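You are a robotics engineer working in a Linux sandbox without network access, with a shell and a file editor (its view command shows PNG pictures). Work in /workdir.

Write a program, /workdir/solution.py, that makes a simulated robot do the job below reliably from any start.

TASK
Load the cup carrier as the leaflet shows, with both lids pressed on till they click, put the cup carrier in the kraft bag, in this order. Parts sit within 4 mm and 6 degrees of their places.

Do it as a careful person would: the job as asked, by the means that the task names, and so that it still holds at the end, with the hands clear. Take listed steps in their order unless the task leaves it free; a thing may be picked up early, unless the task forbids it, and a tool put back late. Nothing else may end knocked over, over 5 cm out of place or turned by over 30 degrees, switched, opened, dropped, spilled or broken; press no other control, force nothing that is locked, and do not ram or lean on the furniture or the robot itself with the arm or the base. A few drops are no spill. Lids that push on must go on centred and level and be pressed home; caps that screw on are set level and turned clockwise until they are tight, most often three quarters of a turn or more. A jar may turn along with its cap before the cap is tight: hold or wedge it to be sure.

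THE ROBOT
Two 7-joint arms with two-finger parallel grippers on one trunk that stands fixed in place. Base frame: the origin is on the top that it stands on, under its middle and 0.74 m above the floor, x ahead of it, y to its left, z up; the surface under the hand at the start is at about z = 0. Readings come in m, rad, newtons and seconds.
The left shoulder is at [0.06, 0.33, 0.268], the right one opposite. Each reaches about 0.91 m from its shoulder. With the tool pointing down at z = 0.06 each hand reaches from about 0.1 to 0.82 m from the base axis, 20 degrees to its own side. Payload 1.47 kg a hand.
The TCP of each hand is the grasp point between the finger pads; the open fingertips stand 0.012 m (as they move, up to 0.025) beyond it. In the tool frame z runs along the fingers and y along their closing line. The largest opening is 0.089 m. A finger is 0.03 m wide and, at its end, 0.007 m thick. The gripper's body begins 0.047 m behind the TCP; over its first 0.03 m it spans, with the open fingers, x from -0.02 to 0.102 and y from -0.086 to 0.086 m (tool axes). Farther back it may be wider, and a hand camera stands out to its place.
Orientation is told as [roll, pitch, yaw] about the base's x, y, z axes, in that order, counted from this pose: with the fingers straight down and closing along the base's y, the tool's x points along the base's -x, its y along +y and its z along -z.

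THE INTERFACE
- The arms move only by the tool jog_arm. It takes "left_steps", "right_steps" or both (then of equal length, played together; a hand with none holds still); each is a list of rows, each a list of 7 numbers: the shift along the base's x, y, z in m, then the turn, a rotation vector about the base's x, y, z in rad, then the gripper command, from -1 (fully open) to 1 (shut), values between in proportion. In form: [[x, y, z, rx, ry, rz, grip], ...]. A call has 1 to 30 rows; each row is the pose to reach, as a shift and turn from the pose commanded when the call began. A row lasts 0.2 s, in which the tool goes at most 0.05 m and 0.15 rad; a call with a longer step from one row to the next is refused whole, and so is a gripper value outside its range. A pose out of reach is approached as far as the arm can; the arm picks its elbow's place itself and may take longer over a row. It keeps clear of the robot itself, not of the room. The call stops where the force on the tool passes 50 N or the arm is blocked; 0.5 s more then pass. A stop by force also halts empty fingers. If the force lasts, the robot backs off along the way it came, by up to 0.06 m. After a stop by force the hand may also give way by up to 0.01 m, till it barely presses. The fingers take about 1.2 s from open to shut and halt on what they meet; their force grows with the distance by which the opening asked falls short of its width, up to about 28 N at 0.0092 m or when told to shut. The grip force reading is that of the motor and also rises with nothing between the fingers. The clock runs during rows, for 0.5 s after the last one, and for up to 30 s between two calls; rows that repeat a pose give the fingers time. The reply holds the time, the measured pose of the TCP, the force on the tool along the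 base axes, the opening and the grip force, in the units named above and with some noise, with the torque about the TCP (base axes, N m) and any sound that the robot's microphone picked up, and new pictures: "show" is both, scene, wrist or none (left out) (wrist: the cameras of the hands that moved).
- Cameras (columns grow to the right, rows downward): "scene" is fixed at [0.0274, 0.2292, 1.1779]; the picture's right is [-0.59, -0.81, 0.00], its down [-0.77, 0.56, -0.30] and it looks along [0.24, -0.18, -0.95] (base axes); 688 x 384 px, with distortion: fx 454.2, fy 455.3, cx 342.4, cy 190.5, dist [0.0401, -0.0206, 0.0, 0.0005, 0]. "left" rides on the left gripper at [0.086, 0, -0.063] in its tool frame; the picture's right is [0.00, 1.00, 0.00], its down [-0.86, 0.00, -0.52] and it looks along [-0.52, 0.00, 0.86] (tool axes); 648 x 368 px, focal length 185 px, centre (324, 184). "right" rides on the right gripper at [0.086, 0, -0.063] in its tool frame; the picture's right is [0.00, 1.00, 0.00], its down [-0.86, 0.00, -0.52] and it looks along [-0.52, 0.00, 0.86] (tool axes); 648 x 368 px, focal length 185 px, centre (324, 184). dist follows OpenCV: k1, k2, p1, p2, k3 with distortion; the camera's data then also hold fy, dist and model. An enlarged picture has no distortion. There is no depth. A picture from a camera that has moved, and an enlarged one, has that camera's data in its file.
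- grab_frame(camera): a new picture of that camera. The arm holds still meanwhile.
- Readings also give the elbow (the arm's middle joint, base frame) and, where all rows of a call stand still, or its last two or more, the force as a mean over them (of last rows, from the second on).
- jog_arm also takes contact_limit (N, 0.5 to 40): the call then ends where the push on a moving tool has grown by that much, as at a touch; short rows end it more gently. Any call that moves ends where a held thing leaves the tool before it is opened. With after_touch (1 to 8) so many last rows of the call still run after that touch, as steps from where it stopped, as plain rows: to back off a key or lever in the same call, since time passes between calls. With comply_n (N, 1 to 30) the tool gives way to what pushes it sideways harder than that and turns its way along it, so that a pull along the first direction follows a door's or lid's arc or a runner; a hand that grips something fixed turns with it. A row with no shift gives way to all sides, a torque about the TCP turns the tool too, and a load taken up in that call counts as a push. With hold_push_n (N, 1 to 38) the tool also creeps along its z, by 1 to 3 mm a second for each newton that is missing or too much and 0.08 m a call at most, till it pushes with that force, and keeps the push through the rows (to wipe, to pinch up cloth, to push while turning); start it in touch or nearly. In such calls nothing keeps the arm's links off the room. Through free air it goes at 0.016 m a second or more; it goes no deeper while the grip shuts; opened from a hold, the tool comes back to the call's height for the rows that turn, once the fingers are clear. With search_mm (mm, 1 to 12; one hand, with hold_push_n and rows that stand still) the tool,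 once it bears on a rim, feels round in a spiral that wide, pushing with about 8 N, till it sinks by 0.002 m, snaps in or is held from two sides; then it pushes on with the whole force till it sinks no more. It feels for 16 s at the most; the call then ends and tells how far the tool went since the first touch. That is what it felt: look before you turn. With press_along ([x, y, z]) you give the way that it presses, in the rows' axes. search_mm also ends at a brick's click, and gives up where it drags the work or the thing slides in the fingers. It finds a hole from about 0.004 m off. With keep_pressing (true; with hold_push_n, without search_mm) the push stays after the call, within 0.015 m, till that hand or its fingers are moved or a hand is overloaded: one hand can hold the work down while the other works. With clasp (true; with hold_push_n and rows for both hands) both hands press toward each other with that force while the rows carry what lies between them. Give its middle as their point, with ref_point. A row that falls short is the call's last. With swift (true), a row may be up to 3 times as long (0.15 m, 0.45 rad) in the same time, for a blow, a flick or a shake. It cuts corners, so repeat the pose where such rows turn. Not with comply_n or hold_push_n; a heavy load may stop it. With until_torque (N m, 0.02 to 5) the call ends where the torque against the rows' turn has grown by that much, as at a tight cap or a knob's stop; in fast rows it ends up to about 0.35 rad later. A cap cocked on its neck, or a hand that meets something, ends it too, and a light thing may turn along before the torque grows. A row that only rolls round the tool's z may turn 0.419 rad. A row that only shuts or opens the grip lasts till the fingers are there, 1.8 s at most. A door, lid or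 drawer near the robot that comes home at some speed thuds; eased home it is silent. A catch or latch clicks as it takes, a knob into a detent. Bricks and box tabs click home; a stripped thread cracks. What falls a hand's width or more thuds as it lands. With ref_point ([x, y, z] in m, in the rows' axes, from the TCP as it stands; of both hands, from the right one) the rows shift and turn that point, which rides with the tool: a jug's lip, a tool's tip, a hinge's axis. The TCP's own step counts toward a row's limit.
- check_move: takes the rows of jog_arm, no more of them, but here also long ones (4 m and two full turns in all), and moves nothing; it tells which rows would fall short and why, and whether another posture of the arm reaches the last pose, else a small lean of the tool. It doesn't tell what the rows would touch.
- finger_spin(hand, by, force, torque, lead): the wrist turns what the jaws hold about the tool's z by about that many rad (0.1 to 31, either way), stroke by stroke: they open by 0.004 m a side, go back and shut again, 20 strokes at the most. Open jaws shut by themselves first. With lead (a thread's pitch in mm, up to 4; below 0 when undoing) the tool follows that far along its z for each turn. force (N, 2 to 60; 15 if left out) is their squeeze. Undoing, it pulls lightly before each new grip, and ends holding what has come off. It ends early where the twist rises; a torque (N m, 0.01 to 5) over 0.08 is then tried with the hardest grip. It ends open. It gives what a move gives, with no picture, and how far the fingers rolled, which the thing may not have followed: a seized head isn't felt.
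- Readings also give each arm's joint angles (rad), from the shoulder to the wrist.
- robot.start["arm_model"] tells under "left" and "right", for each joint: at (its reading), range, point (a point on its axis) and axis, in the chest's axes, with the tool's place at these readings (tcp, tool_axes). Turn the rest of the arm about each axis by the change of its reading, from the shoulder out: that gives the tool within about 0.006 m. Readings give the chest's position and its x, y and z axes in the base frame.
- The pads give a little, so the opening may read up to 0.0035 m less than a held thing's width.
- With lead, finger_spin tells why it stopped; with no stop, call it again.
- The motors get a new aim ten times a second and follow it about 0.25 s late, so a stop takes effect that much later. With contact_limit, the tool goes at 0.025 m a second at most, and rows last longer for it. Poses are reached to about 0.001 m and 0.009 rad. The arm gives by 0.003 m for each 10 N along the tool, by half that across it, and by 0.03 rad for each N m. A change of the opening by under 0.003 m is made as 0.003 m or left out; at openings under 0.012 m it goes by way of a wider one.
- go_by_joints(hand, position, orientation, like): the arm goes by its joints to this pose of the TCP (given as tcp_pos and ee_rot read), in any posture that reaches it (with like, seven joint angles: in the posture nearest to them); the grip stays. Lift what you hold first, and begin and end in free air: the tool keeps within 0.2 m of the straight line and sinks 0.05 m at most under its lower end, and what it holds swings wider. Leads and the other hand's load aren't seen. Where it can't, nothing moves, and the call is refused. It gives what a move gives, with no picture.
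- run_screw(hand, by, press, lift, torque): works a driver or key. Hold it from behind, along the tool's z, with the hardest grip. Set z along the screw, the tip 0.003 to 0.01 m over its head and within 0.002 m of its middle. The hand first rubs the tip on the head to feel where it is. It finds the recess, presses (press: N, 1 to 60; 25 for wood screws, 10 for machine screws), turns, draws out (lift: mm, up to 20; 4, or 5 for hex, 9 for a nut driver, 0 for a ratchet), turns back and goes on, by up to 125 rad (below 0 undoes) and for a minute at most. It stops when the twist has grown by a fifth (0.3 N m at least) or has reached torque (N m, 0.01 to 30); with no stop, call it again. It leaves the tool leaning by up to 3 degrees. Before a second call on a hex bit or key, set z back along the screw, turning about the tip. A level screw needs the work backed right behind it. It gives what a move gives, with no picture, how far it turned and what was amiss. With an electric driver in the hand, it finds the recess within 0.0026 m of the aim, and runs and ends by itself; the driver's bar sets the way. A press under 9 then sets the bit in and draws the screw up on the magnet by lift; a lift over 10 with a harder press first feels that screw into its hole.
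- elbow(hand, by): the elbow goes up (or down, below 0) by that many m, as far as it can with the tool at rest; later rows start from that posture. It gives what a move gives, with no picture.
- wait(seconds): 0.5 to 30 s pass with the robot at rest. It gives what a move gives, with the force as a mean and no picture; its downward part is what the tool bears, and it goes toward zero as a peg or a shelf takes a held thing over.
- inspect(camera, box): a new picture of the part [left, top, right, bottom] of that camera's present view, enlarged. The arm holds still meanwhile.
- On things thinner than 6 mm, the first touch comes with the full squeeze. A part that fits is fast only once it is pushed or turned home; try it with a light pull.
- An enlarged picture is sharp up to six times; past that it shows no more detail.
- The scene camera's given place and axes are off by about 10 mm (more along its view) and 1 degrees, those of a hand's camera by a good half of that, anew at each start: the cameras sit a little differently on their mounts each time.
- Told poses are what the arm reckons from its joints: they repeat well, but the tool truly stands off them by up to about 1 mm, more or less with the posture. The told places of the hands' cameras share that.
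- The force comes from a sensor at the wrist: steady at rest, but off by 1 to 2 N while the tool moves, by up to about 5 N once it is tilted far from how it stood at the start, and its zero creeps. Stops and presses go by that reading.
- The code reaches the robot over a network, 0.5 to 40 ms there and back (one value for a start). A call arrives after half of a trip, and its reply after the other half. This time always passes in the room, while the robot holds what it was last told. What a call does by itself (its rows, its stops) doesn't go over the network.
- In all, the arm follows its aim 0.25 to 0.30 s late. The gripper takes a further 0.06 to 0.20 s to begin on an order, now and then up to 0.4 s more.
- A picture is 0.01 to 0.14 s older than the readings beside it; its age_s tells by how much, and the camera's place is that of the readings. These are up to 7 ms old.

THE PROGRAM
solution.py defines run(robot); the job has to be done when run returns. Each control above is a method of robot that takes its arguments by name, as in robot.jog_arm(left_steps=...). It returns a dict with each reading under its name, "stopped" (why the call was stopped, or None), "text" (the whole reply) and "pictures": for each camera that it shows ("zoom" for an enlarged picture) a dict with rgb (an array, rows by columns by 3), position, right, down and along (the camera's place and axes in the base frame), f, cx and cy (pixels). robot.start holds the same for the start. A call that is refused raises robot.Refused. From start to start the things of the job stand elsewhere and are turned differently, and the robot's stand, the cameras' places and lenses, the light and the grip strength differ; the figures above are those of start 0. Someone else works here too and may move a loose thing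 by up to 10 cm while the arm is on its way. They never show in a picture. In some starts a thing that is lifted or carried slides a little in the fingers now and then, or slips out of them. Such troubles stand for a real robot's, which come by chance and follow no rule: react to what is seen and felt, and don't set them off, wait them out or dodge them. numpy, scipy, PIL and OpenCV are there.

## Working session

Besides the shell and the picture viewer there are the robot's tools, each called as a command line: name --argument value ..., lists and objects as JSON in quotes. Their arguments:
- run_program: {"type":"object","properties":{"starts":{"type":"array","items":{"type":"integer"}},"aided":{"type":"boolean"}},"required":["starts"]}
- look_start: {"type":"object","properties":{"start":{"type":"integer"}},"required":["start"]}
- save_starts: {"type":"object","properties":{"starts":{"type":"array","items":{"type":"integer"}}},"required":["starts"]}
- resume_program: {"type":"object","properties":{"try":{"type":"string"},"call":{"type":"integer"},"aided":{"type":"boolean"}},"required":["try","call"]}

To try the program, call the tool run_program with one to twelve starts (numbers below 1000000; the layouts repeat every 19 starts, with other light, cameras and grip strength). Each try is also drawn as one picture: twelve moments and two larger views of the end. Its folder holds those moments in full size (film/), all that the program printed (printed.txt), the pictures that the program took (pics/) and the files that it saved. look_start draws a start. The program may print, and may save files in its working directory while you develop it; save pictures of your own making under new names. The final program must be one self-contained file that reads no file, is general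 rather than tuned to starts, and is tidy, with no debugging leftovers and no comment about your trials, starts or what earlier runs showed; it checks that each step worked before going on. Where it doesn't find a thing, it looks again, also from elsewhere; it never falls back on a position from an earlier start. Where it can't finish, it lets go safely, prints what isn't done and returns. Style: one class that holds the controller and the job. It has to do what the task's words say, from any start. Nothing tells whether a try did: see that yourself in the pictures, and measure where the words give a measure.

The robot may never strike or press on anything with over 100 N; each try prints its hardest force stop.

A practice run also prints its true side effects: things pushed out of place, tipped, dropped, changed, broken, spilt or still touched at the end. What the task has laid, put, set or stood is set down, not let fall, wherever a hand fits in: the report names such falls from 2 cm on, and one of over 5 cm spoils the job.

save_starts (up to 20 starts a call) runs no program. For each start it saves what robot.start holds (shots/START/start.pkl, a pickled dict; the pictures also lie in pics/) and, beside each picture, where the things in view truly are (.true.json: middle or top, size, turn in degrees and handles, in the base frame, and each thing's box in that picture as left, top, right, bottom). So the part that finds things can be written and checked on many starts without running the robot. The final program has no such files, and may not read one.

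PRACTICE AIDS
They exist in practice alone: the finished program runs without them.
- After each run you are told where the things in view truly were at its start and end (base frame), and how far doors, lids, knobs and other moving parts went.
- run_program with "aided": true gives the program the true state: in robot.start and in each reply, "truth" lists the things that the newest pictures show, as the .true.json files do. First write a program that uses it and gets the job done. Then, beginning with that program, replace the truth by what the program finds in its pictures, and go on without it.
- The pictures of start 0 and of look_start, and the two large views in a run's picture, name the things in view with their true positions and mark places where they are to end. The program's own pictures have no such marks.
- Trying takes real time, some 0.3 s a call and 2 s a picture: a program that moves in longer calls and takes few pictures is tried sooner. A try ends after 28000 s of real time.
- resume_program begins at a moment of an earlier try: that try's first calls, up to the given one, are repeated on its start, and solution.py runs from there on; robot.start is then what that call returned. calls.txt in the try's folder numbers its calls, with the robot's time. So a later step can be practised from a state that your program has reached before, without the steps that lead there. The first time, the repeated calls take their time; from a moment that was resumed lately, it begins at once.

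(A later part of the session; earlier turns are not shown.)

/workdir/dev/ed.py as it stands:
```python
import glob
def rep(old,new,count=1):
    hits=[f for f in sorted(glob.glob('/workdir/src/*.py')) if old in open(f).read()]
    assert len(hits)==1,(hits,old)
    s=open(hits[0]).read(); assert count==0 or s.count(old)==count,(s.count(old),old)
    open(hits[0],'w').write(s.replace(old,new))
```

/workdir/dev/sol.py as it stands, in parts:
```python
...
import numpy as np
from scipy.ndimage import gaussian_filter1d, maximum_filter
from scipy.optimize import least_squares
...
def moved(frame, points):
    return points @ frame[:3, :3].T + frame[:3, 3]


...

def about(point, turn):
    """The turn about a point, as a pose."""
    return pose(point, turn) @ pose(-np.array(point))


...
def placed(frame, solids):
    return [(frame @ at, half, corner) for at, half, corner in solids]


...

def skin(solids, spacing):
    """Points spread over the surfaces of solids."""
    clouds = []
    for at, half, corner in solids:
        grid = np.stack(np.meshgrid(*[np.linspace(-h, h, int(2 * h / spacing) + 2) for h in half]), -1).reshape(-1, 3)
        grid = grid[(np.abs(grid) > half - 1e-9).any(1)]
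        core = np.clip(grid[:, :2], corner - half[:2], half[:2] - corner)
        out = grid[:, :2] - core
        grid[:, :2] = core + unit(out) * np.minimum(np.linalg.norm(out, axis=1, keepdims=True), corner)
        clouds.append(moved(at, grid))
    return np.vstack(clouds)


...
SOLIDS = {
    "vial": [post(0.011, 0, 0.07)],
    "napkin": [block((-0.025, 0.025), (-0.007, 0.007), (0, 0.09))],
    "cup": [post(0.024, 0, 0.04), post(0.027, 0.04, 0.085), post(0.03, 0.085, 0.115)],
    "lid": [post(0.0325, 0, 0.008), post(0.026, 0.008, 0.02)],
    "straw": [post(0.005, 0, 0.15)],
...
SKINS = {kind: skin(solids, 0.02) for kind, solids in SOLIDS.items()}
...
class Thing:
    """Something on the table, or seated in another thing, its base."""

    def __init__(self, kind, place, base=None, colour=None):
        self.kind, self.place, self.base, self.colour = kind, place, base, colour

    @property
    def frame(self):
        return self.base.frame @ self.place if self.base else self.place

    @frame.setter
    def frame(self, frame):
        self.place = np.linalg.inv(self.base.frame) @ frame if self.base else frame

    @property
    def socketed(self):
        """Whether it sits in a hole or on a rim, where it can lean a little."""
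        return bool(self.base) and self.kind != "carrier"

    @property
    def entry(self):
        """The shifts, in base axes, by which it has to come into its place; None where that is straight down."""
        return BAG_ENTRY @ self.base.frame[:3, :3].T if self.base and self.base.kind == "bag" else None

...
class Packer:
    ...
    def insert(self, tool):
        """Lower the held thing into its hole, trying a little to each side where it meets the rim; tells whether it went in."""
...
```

```bash
cd /workdir && cp -r src /tmp/src_before_wrap && cp solution.py /tmp/before_wrap.py && awk 'length>120 {print FILENAME":"FNR":"$0}' src/[0-9]*.py | sed 's/src\///; s/_[a-z]*\.py//'
```

```text
00:67:    return pose(moved(frame, pivot), Z * np.arctan2(frame[1, 0] - frame[0, 1], frame[0, 0] + frame[1, 1])) @ pose(-pivot)
00:159:                  beads((-0.01, 0, 0.02), (-0.01, 0, 0.04), 0.047), beads((-0.13, -0.04, 0.8), (-0.13, 0.04, 0.8), 0.07)])
10:11:    "carrier": [block((-0.097, 0.097), (-0.057, 0.057), (0, 0.05)), block((-0.003, 0.003), (-0.049, 0.021), (0.05, 0.177))],
10:21:PARTED_HANDLES = [block((-0.095, -0.05), (-0.05, 0.05), (0.16, 0.29)), block((0.16, 0.19), (-0.056, 0.056), (0.16, 0.27))]
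10:31:         "carrier": np.vstack([beads((-0.075, y, z), (0.075, y, z), 0.027) for y in (-0.034, 0.034) for z in (0.025, 0.075, 0.125)])}
10:45:        ways.append(SimpleNamespace(tool=tool, point=np.array(point), width=width, spread=spread, cost=cost * abs(tilt)))
10:52:    ways = [way for height in heights for way in holds((edge, 0, height), depth, width, spread, 0.2, turns, (0, 0.25, 0.5, 0.7, 0.9))
10:67:    "vial": side_holds("vial", (0.055, 0.035), 0.009, 0.022, 0.038) + side_holds("vial", (0.062, 0.01), 0.004, 0.022, 0.029),
10:68:    "napkin": side_holds("napkin", (0.07, 0.045), 0.0058, 0.05, 0.06, ROUND[6]) + side_holds("napkin", (0.08,), 0.001, 0.05, 0.057, ROUND[6])
10:73:    "straw": side_holds("straw", (0.125, 0.1, 0.07), 0.004, 0.01, 0.022) + side_holds("straw", (0.14,), 0.004, 0.01, 0.018),
10:86:         "cup": [(-0.0515, -0.0175, 0.012), (0.0515, -0.0175, 0.012)], "straw": [(0.08, 0.036, 0.012), (-0.08, 0.036, 0.012)]}
12:21:    angles = np.linspace(-1.3, 1.3, int(8 + radius * 400)) if side else np.arange(0, 1, 1 / int(12 + radius * 800)) * 2 * np.pi
12:23:    return edge(radius * out + (*centre, height), np.cross(Z, out), Z if side > 0 else -out, out if side > 0 else Z, tone, flip)
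12:43:    return np.concatenate([edge(np.c_[0 * radius, side * radius, height], (0, side * slope, 1), -side * Y, 0, tone, flip) for side in (1, -1)])
12:60:    """The upright edges of a thin slab that lies along x, as seen on its faces and, from nearly straight on, on its ends."""
12:62:                           for end, face in product((1, -1), repeat=2) for rise, facing in ((-end * X, face * Y), (-face * Y, end * X / 8))])
12:79:    "cup": ([ring(0.0303, 0.115, WHITE, flip=0.4), ring(0.0252, 0.115, -WHITE), ring(0.0224, 0.115, WHITE), ring(0.0079, 0.115, -WHITE)],
12:80:            [ring(0.0285, 0.102, WHITE, side=1), ring(0.0277, 0.0866, -WHITE, side=1), ring(0.0263, 0.0594, WHITE, side=1),
12:84:            [ring(0.0322, 0, WHITE, side=1, flip=0.5), ring(0.0249, 0.0197, WHITE, flip=0.5), ring(0.0208, 0.0197, -WHITE, flip=0.5),
12:95:    "stand": ([square(0.095, 0.0275, 0.0393, KRAFT, trim=0.008)], [square(0.095, 0.0275, 0.0005, AMBER, facing=(1, 0), trim=0.008)]),
12:100:                + [line((x, -0.049, 0.177), (x, 0.021, 0.177), -np.sign(x) * X, Z, KRAFT, 0.4, 0.01) for x in (0.003, -0.003)]),
12:133:    "vial": (rests("vial", [np.pi / 2], (0, *SHELVES)) + rests("vial", [0], SHELVES), rests("vial", [*SLANTS, *SLANTS + 1.5], LEDGES)),
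12:134:    "napkin": (rests("napkin", [np.pi / 2], (0, *SHELVES), (X, Y)) + rests("napkin", [0], SHELVES), rests("napkin", SLANTS, LEDGES, (X, Y))),
12:136:    "lid": (rests("lid", [np.pi], (0, *SHELVES)) + rests("lid", [0], SHELVES), rests("lid", [*SLANTS, *SLANTS + 1.45], LEDGES)),
20:31:            joint[:, :3, :3] += np.sin(angles)[:, None, None] * cross + (1 - np.cos(angles))[:, None, None] * (cross @ cross)
20:78:        centres = np.concatenate([cover[links == k, :3] @ np.swapaxes(frames[:, k, :3, :3], 1, 2) + frames[:, k, None, :3, 3]
30:7:                for solid in placed(thing.frame, SOLIDS[thing.kind] + extra.get(thing.kind, []))] + ([] if self.all("leaflet") else UNSEEN)
30:55:        """Turn the joints evenly toward a posture, while the tool stays near a straight line; gives the share of the way made."""
30:64:                    self.call("go_by_joints", hand=hand, position=points[-1].tolist(), orientation=angles, like=postures[-1].tolist())
30:65:                    return share if not self.reply["stopped"] and np.abs(self.joints(hand) - postures[-1]).max() < 0.7 else 0
30:69:        """Lead the tool gently along the way toward a posture; the carrier is kept level, so that nothing in it tips."""
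30:71:            return steadied(tool @ np.linalg.inv(self.way.tool), self.way.point, np.pi) @ self.way.tool if self.holds("carrier") else tool
30:77:            tools = np.array([level(tool) for tool in self.tool_at(hand, joints + np.outer(share * eased(30), posture - joints))])
30:97:        beside, good = self.solve(hand, np.vstack([shift @ self.tool_at(hand, ends) for shift in shifts]), np.tile(ends, (len(shifts), 1)))
40:8:        near = [solid for solid in solids if distance(tools[0, :3, 3] + np.outer((0, 0.1, 0.2), Z), [solid]).min() < 0.3]
40:34:            alike = (np.linalg.norm(tools[:, :3, 3] - tool[:3, 3], axis=1) < 0.03) & (np.linalg.norm(turn_between(tool, tools), axis=1) < 0.5)
40:52:            margin = np.min([margin, good * np.interp(slack, (0.05, 0.2), (0, 1)), np.interp(gaps, (0.01, 0.017, 0.042), (0, TIGHT, 1))], 0)
40:53:        merit = np.sqrt(margin) - 0.8 * (margin < TIGHT) - 0.1 * np.abs(above[:, [2, 4]]).sum(1) - 0.01 * np.abs(above[:, 6])
40:55:        return SimpleNamespace(margin=margin[best], merit=merit[best], tool=tools[best], above=above[best]) if margin[best] > 0 else None
40:72:        return [(self.working, self.way, SimpleNamespace(merit=1, margin=1))] if thing is self.held else self.picks(thing)
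40:76:        plans = [SimpleNamespace(thing=thing, hand=hand, way=way, pick=pick) for hand, way, pick in self.picks(thing, spins)]
40:77:        return max(plans, key=lambda plan: plan.pick.merit - plan.way.cost + 0.2 * (plan.hand == self.working), default=None)
40:90:                    merit = place and 0.75 * min(pick.merit, place.merit) + 0.25 * max(pick.merit, place.merit) - handicap
40:92:                        best = SimpleNamespace(merit=merit, margin=min(pick.margin, place.margin), thing=thing, hand=hand,
40:112:            spins, probes = ROUND, np.array([(x, y, 0.01, 0.03) for x in np.linspace(-0.08, 0.08, 6) for y in (-0.04, 0, 0.04)]
40:118:        merit = np.minimum(room, 0.03) - 0.1 * np.abs(reach[hand] - 0.38) - 0.05 * np.maximum(reach[OTHER[hand]] - 0.55, 0)
40:123:            merit[(np.linalg.norm(frames[:, :2, 3] - frame[:2, 3], axis=1) < 0.06) & (frames[:, :3, 0] @ frame[:3, 0] > 0.8)] = -np.inf
40:133:        """A plan that brings a thing to a free spot, or None. If a part is given, the shift has to help that part on."""
40:137:        spots = islice(self.free_spots(thing, max(wanted, key=lambda pick: pick[2].merit)[0]), 5 if lying else 14) if wanted else ()
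40:138:        for spot, rest in product(spots, ROUND[self.chance.integers(4)::4] @ FALLEN[thing.kind][0][0] if lying else ROUND[:1]):
40:139:            shift = self.plan(thing, [Thing(thing.kind, spot @ rest)], picks, ROUND[:1 if thing.kind == "carrier" else None])
40:165:            if other.kind in HOLDS and other is not part and not other.base and np.linalg.norm(other.frame[:2, 3] - part.frame[:2, 3]) < 0.25:
40:169:        """The hand, its way and station, and the shift by which shut fingers can push a thing to a roomier place; or None."""
40:171:        middle, centre, own = points.mean(0) * [1, 1, 0], self.ground.points.mean(0), placed(thing.frame, SOLIDS[thing.kind])
40:175:            return min(distance(middle + shift + Z * 0.02, clutter), 0.1) - 0.4 * max(abs(reach - 0.43) - 0.12, 0) - 0.05 * np.linalg.norm(shift)
40:183:            rays = middle + Z * 0.005 + np.outer((0, 0.012, -0.012, 0.022, -0.022), np.cross(Z, ahead)) - np.arange(0, 0.15, 0.003)[:, None, None] * ahead
40:188:                tips = np.array([moved(frame @ way.tool, skin(fingers(0)[::4], 0.004)) + 0.025 * ahead for frame in frames])
40:190:                station = meeting.any() and self.station(hand, thing, frames[meeting], way, 0, swept, [Z * 0.27, Z * 0.14, Z * 0, stroke / 2, stroke])
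50:16:        sift, matcher, pairs = cv2.SIFT_create(500, contrastThreshold=0.015, enable_precise_upscale=True), cv2.BFMatcher(), []
50:25:                          for best, second in matcher.knnMatch(one[1], two[1], k=2) if best.distance < 0.72 * second.distance]
50:31:            rays = [np.einsum("nij,nj->ni", camera[:, :3, :3], ray) for camera, ray in ((one, pairs[:, 2:5]), (two, pairs[:, 5:]))]
50:33:            lines = [np.einsum("nij,ni->nj", camera[:, :3, :2], np.cross(base, ray)) for camera, ray in zip((two, one), rays)]
50:35:            return views[0].focal * (base * normal).sum(1) / np.linalg.norm(np.hstack(lines), axis=1), one[:, 2, 3] + depth * rays[0][:, 2]
50:41:            mount = least_squares(lambda mount: np.r_[misses(mount)[0], 40 * mount], mount, loss="cauchy", f_scale=scale, x_scale=0.01).x
50:54:            edges["point"] -= np.outer(edges["point"] @ squeezed, squeezed) * (1 - self.way.gripped / (self.way.width + 0.001))
50:80:        colours = np.mean([cv2.remap(view.rgb, grid + aside * along, None, cv2.INTER_LINEAR, borderMode=cv2.BORDER_REPLICATE)
50:82:        slope = gaussian_filter1d(np.einsum("nkc,nc->nk", colours, edges["tone"]), 1.3, order=1) * 5 / (colours.mean((1, 2))[:, None] + 15)
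50:89:        return (offsets[1:-1][best[1]] + step * shift) * found, np.tanh(2 * middle[best]) * found, np.einsum("ni,nij->nj", across, effect)
50:97:            change = np.linalg.solve(effects.T * trust @ effects + np.diag(leeway ** -2.0), effects.T * trust @ misses - offset / leeway ** 2)
50:102:        others = [solid for other in self.things if other is not thing for solid in placed(other.frame, SOLIDS[other.kind])]
50:103:        return [(view, edges) for view in views for edges in [self.edges_in(view, thing.kind, thing.frame, others)] if len(edges) > 4]
50:111:        parts = [(edges["point"], *self.match(view, edges, reach)) for view, own in sightings for edges in [turned(frame, own)]]
50:132:        """Fit a thing from each of several (handicap, frame) and keep the best, not merely the most hidden; gives its score."""
50:135:            fits.append((min(self.shown(thing, views), plenty) ** 0.5, self.fit(thing, views, *settings) - handicap, thing.frame))
50:144:            starts += [(0.02, upright)] + [(0.04, upright @ about(SOCKET, tip * spin[:3, 0])) for tip in (0.05, 0.09) for spin in ROUND[::2]]
50:151:            for view, edges in self.sightings(thing, [view for view in views if view.hand == hand and thing.kind not in ("bag", "leaflet")]):
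50:154:                effects += list(-np.c_[effect @ camera[:3, :3], np.cross(points - camera[:3, 3], effect) @ camera[:3, :3]])
50:157:            self.mounts[hand] += self.settle(np.array(effects), np.array(misses), np.array(contrasts), 0.6, np.repeat([0.0003, 0.0006], 3), 0)
50:163:        sums, x, y = np.zeros((3, *cells), np.float32), *(corner[k] + cell * np.arange(cells[k], dtype=np.float32) for k in (0, 1))
50:171:            mixed = cv2.GaussianBlur(cv2.transform(plane, np.array([[*tone, 0], [1 / 3, 1 / 3, 1 / 3, 0], [0, 0, 0, 1 / 255]])), (5, 5), 0.9)
50:175:            span = np.sqrt((x[:, None] - np.float32(camera[0, 3])) ** 2 + (y - np.float32(camera[1, 3])) ** 2 + rise ** 2)
50:176:            ahead = np.add.outer(mapping[2, 1] * np.arange(cells[0]), mapping[2, 0] * np.arange(cells[1])) > 0.03 - mapping[2, 2]
50:184:        shapes = [turned(rest, facing_edges(kind, moved(np.linalg.inv(rest), Z * 0.4)) if lean(rest) else np.concatenate(CURVES[kind][0]))
50:191:            levels = [(round(point[2] / step) * step, tuple(tone)) for point, tone in zip(edges["point"], edges["tone"])]
50:195:            turns = 360 if lean(rest) or kind in ("carrier", "leaflet") else 180 if kind in ("stand", "bag", "napkin") else 1
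50:198:                for (i, j), rise, level in zip(np.rint(shape["point"][:, :2] / cell).astype(int) + border, unit(shape["rise"][:, :2]), levels):
50:203:            peaks = np.argwhere((best == maximum_filter(best, int(max(size * (not lean(rest)), 0.02) / cell))) & (best > 0.02))
60:3:        """What the views show of a kind between two corners, clear of the known things: (score, frame), the surest first."""
60:4:        solids, found = [solid for other in self.things for solid in placed(other.frame, SOLIDS[other.kind])] + self.feet(), []
60:15:            apart = distance(moved(thing.frame, cores), solids).min() > 0.003 and moved(thing.frame, EDGES[kind]["point"])[:, 2].min() > -0.004
60:47:        return View(view.hand, self.robot.inspect(camera=view.hand, box=box)["pictures"]["zoom"], view.tool, view.jaws, view.body)
60:56:                stance = pose((0, 0.2 if self.held.kind == "carrier" else 0.05, headroom(self.held.kind, np.eye(4)))) @ self.way.tool
60:76:        for more, sure in (([("left", 2), ("left", 3)], 0.42), ([("left", 4), ("right", 3), ("right", 2), ("right", 4)], SURE)):
60:100:        self.ground = Delaunay(np.vstack([moved(thing.frame, SKINS[thing.kind])[:, :2] for thing in self.things if thing.kind != "leaflet"]))
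60:114:            if not (other.base or other.kind == "leaflet" or other is self.held or np.linalg.norm(other.frame[:2, 3] - thing.frame[:2, 3]) > 0.3):
60:160:            found += [(score - 0.05, frame) for score, frame in self.find(thing.kind, views, spot - radius, spot + radius, propped, PROPPED)]
60:165:        """Look for a thing from all round its last place, and from farther spots if need be; tells whether it is seen."""
60:167:        hands = [self.working] if self.held else sorted(SIDE, key=lambda side: np.linalg.norm(spot - self.arms[side].shoulder[:2]))
60:169:        lookouts = [(hands[0], spot + share * (home - spot), spot, radius) for share, radius in ((0, 0.15), (0.5, 0.19))]
60:171:                           key=lambda lookout: np.linalg.norm(lookout[1] - spot))[:0 if thing.base and thing.base.kind != "stand" else None]
70:7:        up = max(self.hover - tool[2, 3], headroom(self.held.kind, tool @ np.linalg.inv(self.way.tool)) if self.held else 0)
70:20:            thing.base, thing.place = (origin.base, origin.place) if near else (None, pose(thing.frame[:3, 3] * [1, 1, 0]))
70:29:        changes = product((0, 0.004, 0.008, 0.012), LAYERS.get(thing.kind, [0]), (0, -0.06, 0.06, -0.14, 0.14, -0.25, 0.25))
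70:33:        if self.fit(thing, views, 0.003, GRIPPED, axes) > 0.7 or self.fit_from(thing, starts, views, 0.003, GRIPPED, axes) > 0.22:
70:65:            thing.frame = thing.frame @ np.linalg.inv(steadied(thing.frame, way.point)) @ plan.pick.tool @ np.linalg.inv(way.tool)
70:81:        """Pass the held lid, which was upside down, to the other hand in free air; the hand that ends empty is parked."""
70:94:        near = level_with(taker, lid.frame @ pose(Z * 0.12) @ way.tool) and self.glide(taker, lid.frame @ pose(Z * 0.04) @ way.tool, 0.02)
70:95:        seen = near and self.fit(lid, [self.close_up(self.look(), moved(lid.frame, SKINS["lid"]))], 0.005, PROPPED) > SURE
70:110:        """Let the held thing down until it bears on something; tells whether that is at this tool pose, or a slide's length above.
70:121:        """Lower the held thing into its hole, trying a little to each side where it meets the rim; tells whether it went in."""
70:197:        if self.locate(straw, [self.close_up(self.look_round(straw), moved(seat.frame, SKINS["straw"]), 30)], 0.004) < SURE + 0.1:
70:212:        """Push a thing that no hand can grip to where it has more room, and raise Missing; return if there is no way."""
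70:233:                self.lower(pose(-Z * moved(self.held.frame, SKINS[self.held.kind])[:, 2].min()) @ self.tool(self.working))
70:251:                                                  np.linalg.norm(other.place[:2, 3] - seat.place[:2, 3]) < 0.01 for other in self.things)]
70:258:                   and np.linalg.norm(moved(thing.place, middle) - moved(seat.place, middle)) < leeway for seat in self.seats(thing))
70:294:                if not self.find_again(thing) and not thing.base and (thing is part or thing.kind in ("carrier", "bag")):
70:313:        upright = [any(self.attempt(self.straighten, straw) for _ in range(12) if self.seated(straw)) for straw in self.all("straw")]
```

```bash
cd /workdir && python - <<'E'
import re,glob,sys
sys.path.insert(0,'dev')
from ed import rep
for f in sorted(glob.glob('src/[0-9]*.py')):
    s=open(f).read()
    s=s.replace('np.linalg.norm(','norm(').replace('np.linalg.inv(','inv(')
    s=re.sub(r'moved\(([\w.]+)\.frame, SKINS\[\1\.kind\]\)',r'\1.points',s)
    s=re.sub(r'placed\(([\w.]+)\.frame, SOLIDS\[\1\.kind\]\)',r'\1.solids',s)
    s=re.sub(r'norm\(([\w.]+)\[:2, 3\] - ([\w.]+)\[:2, 3\]\)',r'spacing(\1, \2)',s)
    open(f,'w').write(s)
rep('from scipy.ndimage import','from numpy.linalg import inv, norm\nfrom scipy.ndimage import')
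rep('''def about(point, turn):''','''def spacing(one, two):
    """How far apart two frames stand, seen from above."""
    return norm(one[..., :2, 3] - two[:2, 3], axis=-1)


def about(point, turn):''')
rep('''def skin(solids, spacing):''','''def skin(solids, pitch):''')
rep('''int(2 * h / spacing)''','''int(2 * h / pitch)''')
rep('''    @property
    def socketed(self):''','''    @property
    def points(self):
        return moved(self.frame, SKINS[self.kind])

    @property
    def solids(self):
        return placed(self.frame, SOLIDS[self.kind])

    @property
    def socketed(self):''')
E
grep -n "spacing(\|\.points\b\|\.solids\b\|SKINS\[" src/*.py | cut -c1-150;  awk 'length>120 {print FILENAME":"FNR":"$0}' src/[0-9]*.py | sed 's/src\///; s/_[a-z]*\.py//' | wc -l
```

```text
src/00_head.py:59:def spacing(one, two):
src/10_things.py:80:    return (0.22 if kind == "lid" else 0.19) - moved(frame, SKINS[kind])[:, 2].min()
src/15_class.py:17:        return moved(self.frame, SKINS[self.kind])
src/20_kin.py:15:        arm.points = np.array([moved(frame, point) for frame, point in zip(frames, arm.points)])
src/20_kin.py:18:        arm.shoulder = arm.points[1]
src/20_kin.py:28:        for point, axis, angles in zip(arm.points, arm.axes, postures.T):
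src/20_kin.py:46:            points = np.einsum("nkij,kj->nki", frames[:, :7, :3, :3], arm.points) + frames[:, :7, :3, 3]
src/40_plan.py:165:            if other.kind in HOLDS and other is not part and not other.base and spacing(other.frame, part.frame) < 0.25:
src/40_plan.py:170:        points, clutter, solids = thing.points, self.clutter(thing), self.obstacles(thing)
src/40_plan.py:171:        middle, centre, own = points.mean(0) * [1, 1, 0], self.ground.points.mean(0), thing.solids
src/50_see.py:102:        others = [solid for other in self.things if other is not thing for solid in other.solids]
src/60_find.py:4:        solids, found = [solid for other in self.things for solid in other.solids] + self.feet(), []
src/60_find.py:14:            sunk = np.mean(distance(moved(thing.frame, SKINS[kind]), solids) < -0.004) > 0.3 * (leeway is PROPPED)
src/60_find.py:82:                    apart = all(spacing(frame, other.frame) > 0.02 for other in self.all(kind))
src/60_find.py:100:        self.ground = Delaunay(np.vstack([thing.points[:, :2] for thing in self.things if thing.kind != "leaflet"]))
src/60_find.py:114:            if not (other.base or other.kind == "leaflet" or other is self.held or spacing(other.frame, thing.frame) > 0.3):
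src/60_find.py:130:        before, points = thing.frame, thing.points
src/60_find.py:166:        last, spot, views, found = thing.frame, thing.points.mean(0)[:2], [], [(0, None)]
src/70_job.py:19:            near = spacing(origin.frame, thing.frame) < 0.05
src/70_job.py:27:        views = [self.close_up(view, moved(before, SKINS[thing.kind]), 20)]
src/70_job.py:95:        seen = near and self.fit(lid, [self.close_up(self.look(), moved(lid.frame, SKINS["lid"]))], 0.005, PROPPED) > SURE
src/70_job.py:169:        over, points = pose(Z * (APPROACH[thing.kind] if base else 0.03)), SKINS[thing.kind]
src/70_job.py:197:        if self.locate(straw, [self.close_up(self.look_round(straw), moved(seat.frame, SKINS["straw"]), 30)], 0.004) < SURE + 0.1:
src/70_job.py:233:                self.lower(pose(-Z * self.held.points[:, 2].min()) @ self.tool(self.working))
src/70_job.py:251:                                                  spacing(other.place, seat.place) < 0.01 for other in self.things)]
src/70_job.py:255:        middle = Z * SKINS[thing.kind][:, 2].max() / 2
108
```

```bash
cd /workdir && wc -l src/*.py && awk 'length>120 {print FILENAME":"FNR":"$0}' src/[0-9]*.py | wc -l && cat build.sh && cat src/00_head.py src/10_things.py
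```

```text
   196 src/00_head.py
   100 src/10_things.py
   148 src/12_edges.py
   106 src/15_class.py
    97 src/20_kin.py
   166 src/30_motion.py
   205 src/40_plan.py
   206 src/50_see.py
   189 src/60_find.py
   341 src/70_job.py
  1754 total
108
#!/bin/sh
# usage: build.sh [extra files]  -> solution.py
cd /workdir; cat src/[0-9]*.py > dev/sol.py; cat dev/sol.py "$@" > solution.py
"""Load the cup carrier as the leaflet shows, then put it in the kraft bag.

The hand cameras are calibrated on the scene, every thing is found by its edges, and each part is
measured again before it is gripped, in the fingers and over its place. One arm works at a time
while the other is parked behind the table. Lengths are in m, angles in rad, poses are 4 x 4
matrices, and the frame of a thing has its origin under the middle of its foot.
"""
import heapq
import warnings
from collections import Counter
from contextlib import contextmanager, suppress
from itertools import combinations, islice, product
from types import SimpleNamespace

import cv2
import numpy as np
from numpy.linalg import inv, norm
from scipy.ndimage import gaussian_filter1d, maximum_filter
from scipy.optimize import least_squares
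from scipy.spatial import Delaunay
from scipy.spatial.distance import cdist
from scipy.spatial.transform import Rotation

warnings.filterwarnings("ignore", "Gimbal lock")

X, Y, Z = np.eye(3)
DOWN = np.diag([-1.0, 1.0, -1.0, 1.0])
SIDE = {"left": 1, "right": -1}
OTHER = {"left": "right", "right": "left"}
OPEN = 0.089
RELEASE = 0.011
GIVE = 0.0006
TIGHT, ROOMY = 0.1, 0.17


# ---------------------------------------------------------------------------------- geometry

def pose(shift=(0, 0, 0), turn=(0, 0, 0)):
    """The pose made of a shift and a rotation vector."""
    matrix = np.eye(4)
    matrix[:3, :3] = Rotation.from_rotvec(np.array(turn, float)).as_matrix()
    matrix[:3, 3] = shift
    return matrix


def moved(frame, points):
    return points @ frame[:3, :3].T + frame[:3, 3]


def turn_between(start, end):
    """The rotation vector, in base axes, that takes one pose's axes to another's."""
    return Rotation.from_matrix(end[..., :3, :3] @ np.swapaxes(start[..., :3, :3], -1, -2)).as_rotvec()


def lean(frame):
    return np.arccos(np.clip(frame[..., 2, 2], -1, 1))


def spacing(one, two):
    """How far apart two frames stand, seen from above."""
    return norm(one[..., :2, 3] - two[:2, 3], axis=-1)


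def about(point, turn):
    """The turn about a point, as a pose."""
    return pose(point, turn) @ pose(-np.array(point))


def steadied(frame, pivot, slight=0.15):
    """A frame with a slight lean taken out by a turn about one of its own points."""
    if lean(frame) > slight:
        return frame
    return pose(moved(frame, pivot), Z * np.arctan2(frame[1, 0] - frame[0, 1], frame[0, 0] + frame[1, 1])) @ pose(-pivot)


def unit(vectors):
    return vectors / np.maximum(norm(vectors, axis=-1, keepdims=True), 1e-12)


def eased(count):
    """Shares of a way, from 0 to 1 in so many steps, that begin and end slowly."""
    return (1 - np.cos(np.linspace(0, np.pi, count + 1))) / 2


def block(x, y, z, corner=0.0):
    """A solid spanning these ranges, its upright edges rounded: (pose, half sizes, corner radius)."""
    spans = np.array([x, y, z], float)
    return pose(spans.mean(1)), np.abs(spans[:, 1] - spans[:, 0]) / 2, corner


def post(radius, low, high, x=0.0):
    return block((x - radius, x + radius), (-radius, radius), (low, high), radius)


def placed(frame, solids):
    return [(frame @ at, half, corner) for at, half, corner in solids]


def distance(points, solids):
    """Signed distance from points to the nearest of the solids."""
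    nearest = np.full(points.shape[:-1], 1.0)
    for at, half, corner in solids:
        x, y, z = np.moveaxis(np.abs((points - at[:3, 3]) @ at[:3, :3]) - half + [corner, corner, 0], -1, 0)
        side = np.hypot(np.maximum(x, 0), np.maximum(y, 0)) + np.minimum(np.maximum(x, y), 0) - corner
        gap = np.hypot(np.maximum(side, 0), np.maximum(z, 0)) + np.minimum(np.maximum(side, z), 0)
        nearest = np.minimum(nearest, gap)
    return nearest


def hidden(points, eye, solids, grown):
    """Which points the solids, grown by so much, hide from the eye."""
    result = np.zeros(len(points), bool)
    for at, half, corner in solids:
        start, half = (eye - at[:3, 3]) @ at[:3, :3], np.maximum(half + grown, 3e-4)
        ray = (points - eye) @ at[:3, :3] + 1e-12
        cuts = np.sort([(half - start) / ray, (-half - start) / ray], 0)
        enter, leave = np.maximum(cuts[0].max(1), 0), np.minimum(cuts[1].min(1), 1)
        if corner and abs(corner + grown - half[0]) < 1e-6:
            nearest = np.clip(-ray[:, :2] @ start[:2] / (ray[:, :2] ** 2).sum(1), enter, leave)
            leave[np.hypot(*(start + nearest[:, None] * ray)[:, :2].T) > half[0]] = -1
        result |= enter < leave
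    return result


def skin(solids, pitch):
    """Points spread over the surfaces of solids."""
    clouds = []
    for at, half, corner in solids:
        grid = np.stack(np.meshgrid(*[np.linspace(-h, h, int(2 * h / pitch) + 2) for h in half]), -1).reshape(-1, 3)
        grid = grid[(np.abs(grid) > half - 1e-9).any(1)]
        core = np.clip(grid[:, :2], corner - half[:2], half[:2] - corner)
        out = grid[:, :2] - core
        grid[:, :2] = core + unit(out) * np.minimum(norm(out, axis=1, keepdims=True), corner)
        clouds.append(moved(at, grid))
    return np.vstack(clouds)


def beads(start, end, radius):
    """Spheres (x, y, z, radius) that fill a capsule."""
    count = int(norm(np.subtract(end, start)) / (0.8 * radius)) + 2
    return np.c_[np.linspace(start, end, count), np.full(count, radius)]


# ---------------------------------------------------------------------------------- the robot's shape

# Capsules of the left arm with all joints at zero, from its shoulder: (joints before it, from, to, radius).
LINKS = (
    (0, (0, 0, -0.25), (0, 0, -0.11), 0.052),
    (0, (0, 0, -0.21), (0, 0, -0.2), 0.069),
    (0, (-0.05, 0, -0.245), (-0.09, 0, -0.245), 0.025),
    (1, (0, 0, -0.11), (0, 0, 0), 0.049),
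    (2, (0, -0.066, 0), (0, -0.066, 0.1), 0.05),
    (2, (0, -0.03, 0.1), (0, 0, 0.11), 0.048),
    (2, (0, 0, 0.14), (0, 0, 0.2), 0.047),
    (3, (0, 0, 0.23), (0.0525, -0.025, 0.293), 0.047),
    (4, (0.0525, 0.02, 0.293), (0.0525, 0.068, 0.293), 0.046),
    (4, (0.03, 0.068, 0.32), (-0.025, 0.06, 0.38), 0.044),
    (4, (-0.025, 0, 0.38), (-0.025, 0, 0.47), 0.041),
    (5, (-0.025, 0.02, 0.5), (-0.025, 0.065, 0.56), 0.036),
    (5, (-0.025, 0.065, 0.59), (-0.025, 0.06, 0.635), 0.04),
    (6, (-0.025, 0, 0.635), (-0.101, 0, 0.64), 0.044),
    (6, (-0.101, 0, 0.67), (-0.101, 0, 0.72), 0.04),
)
MAST = np.vstack([beads((0, 0, 0.1), (-0.19, 0, 0.77), 0.027), beads((-0.13, 0, 0.09), (0.005, 0, 0.09), 0.037),
                  beads((-0.01, 0, 0.02), (-0.01, 0, 0.04), 0.047), beads((-0.13, -0.04, 0.8), (-0.13, 0.04, 0.8), 0.07)])
HAND_BODY = [block((-0.026, 0.035), (-0.053, 0.053), (-0.083, -0.047), 0.012),
             block((-0.038, 0.038), (-0.053, 0.053), (-0.175, -0.083), 0.025),
             block((-0.058, -0.03), (-0.016, 0.016), (-0.125, -0.08)), post(0.039, -0.25, -0.175)]
HAND_CAMERA = [block((0.072, 0.112), (-0.017, 0.017), (-0.102, -0.06)),
               block((0.035, 0.08), (-0.008, 0.008), (-0.13, -0.088))]
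HAND_SKIN = skin(HAND_BODY + HAND_CAMERA, 0.012)


def fingertip(opening):
    """How far the fingertips stand beyond the TCP."""
    return np.sqrt(0.0547 ** 2 - (opening / 2 - 0.0095) ** 2) - 0.03


def fingers(opening):
    tip, pad = fingertip(opening), opening / 2
    steps = ((0.016, 0.007, tip, tip - 0.008), (0.016, 0.0145, tip - 0.008, tip - 0.046),
             (0.014, 0.028, tip - 0.046, tip - 0.058), (0.014, 0.052 - 0.09 * opening, tip - 0.058, -0.085))
    return [block((-wide, wide), (side * pad, side * (pad + thick)), (front, back))
            for side in (1, -1) for wide, thick, front, back in steps]


def hand_beads(opening):
    """A coarse cover of the hand by spheres, in the tool frame."""
    tip, pad = fingertip(opening), opening / 2
    parts = [beads((-0.04, 0, -0.1), (0.093, 0, -0.082), 0.024)]
    for side in (1, -1):
        parts += [beads((0.004, side * 0.02, -0.075), (0, side * 0.014, -0.14), 0.037),
                  beads((0, side * (pad + 0.004), tip - 0.014), (0, side * (pad + 0.006), tip - 0.045), 0.016),
                  beads((0, side * (pad + 0.018), tip - 0.06), (0, side * (pad + 0.03), -0.065), 0.017)]
    return np.vstack(parts)

# ---------------------------------------------------------------------------------- the things

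BOARD = pose((0, -0.0965, 0.0095), X * 1.005)
SOLIDS = {
    "vial": [post(0.011, 0, 0.07)],
    "napkin": [block((-0.025, 0.025), (-0.007, 0.007), (0, 0.09))],
    "cup": [post(0.024, 0, 0.04), post(0.027, 0.04, 0.085), post(0.03, 0.085, 0.115)],
    "lid": [post(0.0325, 0, 0.008), post(0.026, 0.008, 0.02)],
    "straw": [post(0.005, 0, 0.15)],
    "stand": [block((-0.095, 0.095), (-0.0275, 0.0275), (0, 0.04))],
    "carrier": [block((-0.097, 0.097), (-0.057, 0.057), (0, 0.05)), block((-0.003, 0.003), (-0.049, 0.021), (0.05, 0.177))],
    "bag": [block((side * 0.088, side * 0.095), (-0.137, 0.137), (0, 0.16)) for side in (1, -1)]
           + [block((-0.095, 0.095), (side * 0.128, side * 0.137), (0, 0.16)) for side in (1, -1)],
    "leaflet": placed(BOARD, [block((-0.21, 0.21), (0, 0.297), (-0.16, 0))]),
}
OVER_BAG = [block((-0.095, 0.19), (-0.065, 0.065), (0.15, 0.27))]
# The near handle leans over the opening and the far one outward: a hand that gets under either hooks it.
HANDLES = [block((-0.095, 0.005), (-0.05, 0.05), (0.16, 0.29)),
           *placed(pose((0.092, 0, 0.16), Y * 0.72), [block((-0.004, 0.08), (-0.056, 0.056), (0, 0.137))])]
# Eased upright by the carrier, the near handle is stiff from above.
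PARTED_HANDLES = [block((-0.095, -0.05), (-0.05, 0.05), (0.16, 0.29)), block((0.16, 0.19), (-0.056, 0.056), (0.16, 0.27))]
WALL = block((-2, 2), (0.08, 1), (-1, 2))
# Until the wall has been seen, the arms stay inside the nearest places where it could stand.
UNSEEN = [solid for side in (1, 0, -1) for solid in placed(pose((0.06, 0.33 * side, 0), Z * side * np.pi / 4),
                                                           [block((0.31 if side else 0.62, 1), (-2, 2), (-1, 2))])]
TABLE = block((-2, 2), (-2, 2), (-1, 0))
SKINS = {kind: skin(solids, 0.02) for kind, solids in SOLIDS.items()}
BEADS = {"vial": beads(Z * 0.008, Z * 0.06, 0.013), "straw": beads(Z * 0.006, Z * 0.145, 0.008),
         "cup": beads(Z * 0.02, Z * 0.09, 0.032), "lid": beads(Z * 0.01, Z * 0.011, 0.033),
         "napkin": np.vstack([beads((x, 0, 0.01), (x, 0, 0.08), 0.016) for x in (-0.014, 0.014)]),
         "carrier": np.vstack([beads((-0.075, y, z), (0.075, y, z), 0.027) for y in (-0.034, 0.034) for z in (0.025, 0.075, 0.125)])}
ROUND = np.array([pose(turn=Z * yaw) for yaw in np.radians(np.arange(0, 360, 15))])
SPINS = {"napkin": ROUND[::12], "carrier": ROUND[:1]}
# The lengths of the things that look the same from both ends.
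REVERSIBLE = {"napkin": 0.09, "straw": 0.15}


def holds(point, depth, width, spread, cost, turns=ROUND[:1], tilts=(0, 0.15, 0.3, 0.45, 0.6)):
    """Upright and leaning ways to pinch a thing at a point, the fingers ending so far below it."""
    ways = []
    for turn, tilt in product(turns, np.union1d(tilts, np.negative(tilts))):
        aside = np.clip(0.02 * tilt, -0.008, 0.008)
        bite = (depth - (0.016 - abs(aside)) * np.sin(abs(tilt))) / np.cos(tilt)
        tool = pose(point) @ turn @ pose(turn=Y * tilt) @ DOWN @ pose((aside, 0, bite - fingertip(width)))
        ways.append(SimpleNamespace(tool=tool, point=np.array(point), width=width, spread=spread, cost=cost * abs(tilt)))
    return sorted(ways, key=lambda way: way.cost)


def side_holds(kind, heights, depth, width, spread, turn=ROUND[0], edge=0.0):
    """Ways to pinch a thing that lies on its side, on its axis or so far above it."""
    turns = turn @ pose(turn=Y * np.pi / 2) @ ROUND[::12]
    ways = [way for height in heights for way in holds((edge, 0, height), depth, width, spread, 0.2, turns, (0, 0.25, 0.5, 0.7, 0.9))
            if distance(moved(way.tool, HAND_SKIN), SOLIDS[kind]).min() > 0.004]
    return sorted(ways, key=lambda way: way.cost)


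HOLDS = {
    "vial": holds((0, 0, 0.061), 0.009, 0.022, 0.042, 0.5),
    "napkin": holds((0, 0, 0.083), 0.007, 0.05, 0.064, 0.9, ROUND[6:7], (0, 0.3, 0.6, 0.72, 0.84))
              + holds((0, 0, 0.079), 0.009, 0.014, 0.034, 0.9),
    "cup": holds((0, 0, 0.107), 0.011, 0.059, 0.082, 1),
    "lid": holds((0, 0, 0.015), 0.0052, 0.052, 0.074, 1.3),
    "straw": holds((0, 0, 0.139), 0.009, 0.01, 0.044, 0.7),
    "carrier": holds((0, -0.014, 0.163), 0.016, 0.006, 0.022, 1, ROUND[6::12]),
}
SIDE_HOLDS = {
    "vial": side_holds("vial", (0.055, 0.035), 0.009, 0.022, 0.038) + side_holds("vial", (0.062, 0.01), 0.004, 0.022, 0.029),
    "napkin": side_holds("napkin", (0.07, 0.045), 0.0058, 0.05, 0.06, ROUND[6]) + side_holds("napkin", (0.08,), 0.001, 0.05, 0.057, ROUND[6])
              + side_holds("napkin", (0.075, 0.05), 0.007, 0.014, 0.024, edge=0.019),
    "lid": holds((0, 0, 0.004), 0.008, 0.065, 0.085, 1, [pose(turn=X * np.pi)]) + HOLDS["lid"],
    "cup": [way for height, width in ((0.075, 0.055), (0.098, 0.058), (0.045, 0.051))
            for way in side_holds("cup", (height,), 0.007, width, width + 0.013)],
    "straw": side_holds("straw", (0.125, 0.1, 0.07), 0.004, 0.01, 0.022) + side_holds("straw", (0.14,), 0.004, 0.01, 0.018),
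}
PUSHES = holds((0, 0, 0.012), 0.009, 0, 0, 1, tilts=(0, 0.25, 0.55, 0.85))


def headroom(kind, frame):
    """How far a thing has to rise from this frame to pass over all others."""
    return (0.22 if kind == "lid" else 0.19) - moved(frame, SKINS[kind])[:, 2].min()


# The leaflet: the order of the parts and their seats in the carrier, the red cup's first.
ORDER = ("vial", "napkin", "cup", "lid", "straw", "carrier")
SEATS = {"vial": [(0.049, 0.036, 0.012), (-0.049, 0.036, 0.012)], "napkin": [(0, 0.036, 0.012)],
         "cup": [(-0.0515, -0.0175, 0.012), (0.0515, -0.0175, 0.012)], "straw": [(0.08, 0.036, 0.012), (-0.08, 0.036, 0.012)]}
APPROACH = {"vial": 0.046, "napkin": 0.046, "cup": 0.05, "lid": 0.03, "straw": 0.046, "carrier": 0.17}
PLATE = 0.05
# The point of a straw about which it tips in its hole.
SOCKET = Z * 0.025
NUDGES = np.vstack([Z * 0, 0.0016 * ROUND[[0, 12, 4, 16, 8, 20], :3, 0]])
# The carrier comes down between the bag's handles and eases the near one aside, its straws turned away from it.
BAG_SEAT = pose((0.012, 0, 0.001), -Z * np.pi / 2)
BAG_ENTRY = np.array([(0.063, 0, 0.29), (0.063, 0, 0.235), (-0.012, 0, 0.265), (0, 0, 0.17), (0, 0, 0.08), (0, 0, 0)])
# Where a lid that has landed upside down passes from hand to hand, and a posture near that of either arm there.
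MEETING, LEVEL = (0.25, -0.02, 0.5), (0.5, -1.1, -0.1, 2.7, 1.6, 1.2, 0.3)
STOCK = [("napkin", (0.05, 0, 0.005)), ("straw", (-0.025, 0, 0.005)), ("straw", (-0.075, 0, 0.005))]
COUNTS = {"leaflet": 1, "bag": 1, "carrier": 1, "stand": 1, "cup": 2, "lid": 2, "vial": 2}
SPOTS = {"right": [(0.3, -0.28), (0.26, -0.06), (0.3, -0.5), (0.42, -0.1), (0.1, -0.58)],
         "left": [(0.26, 0.06), (0.3, 0.28), (0.25, 0.52), (0.08, 0.58), (0.42, 0.2)]}
```

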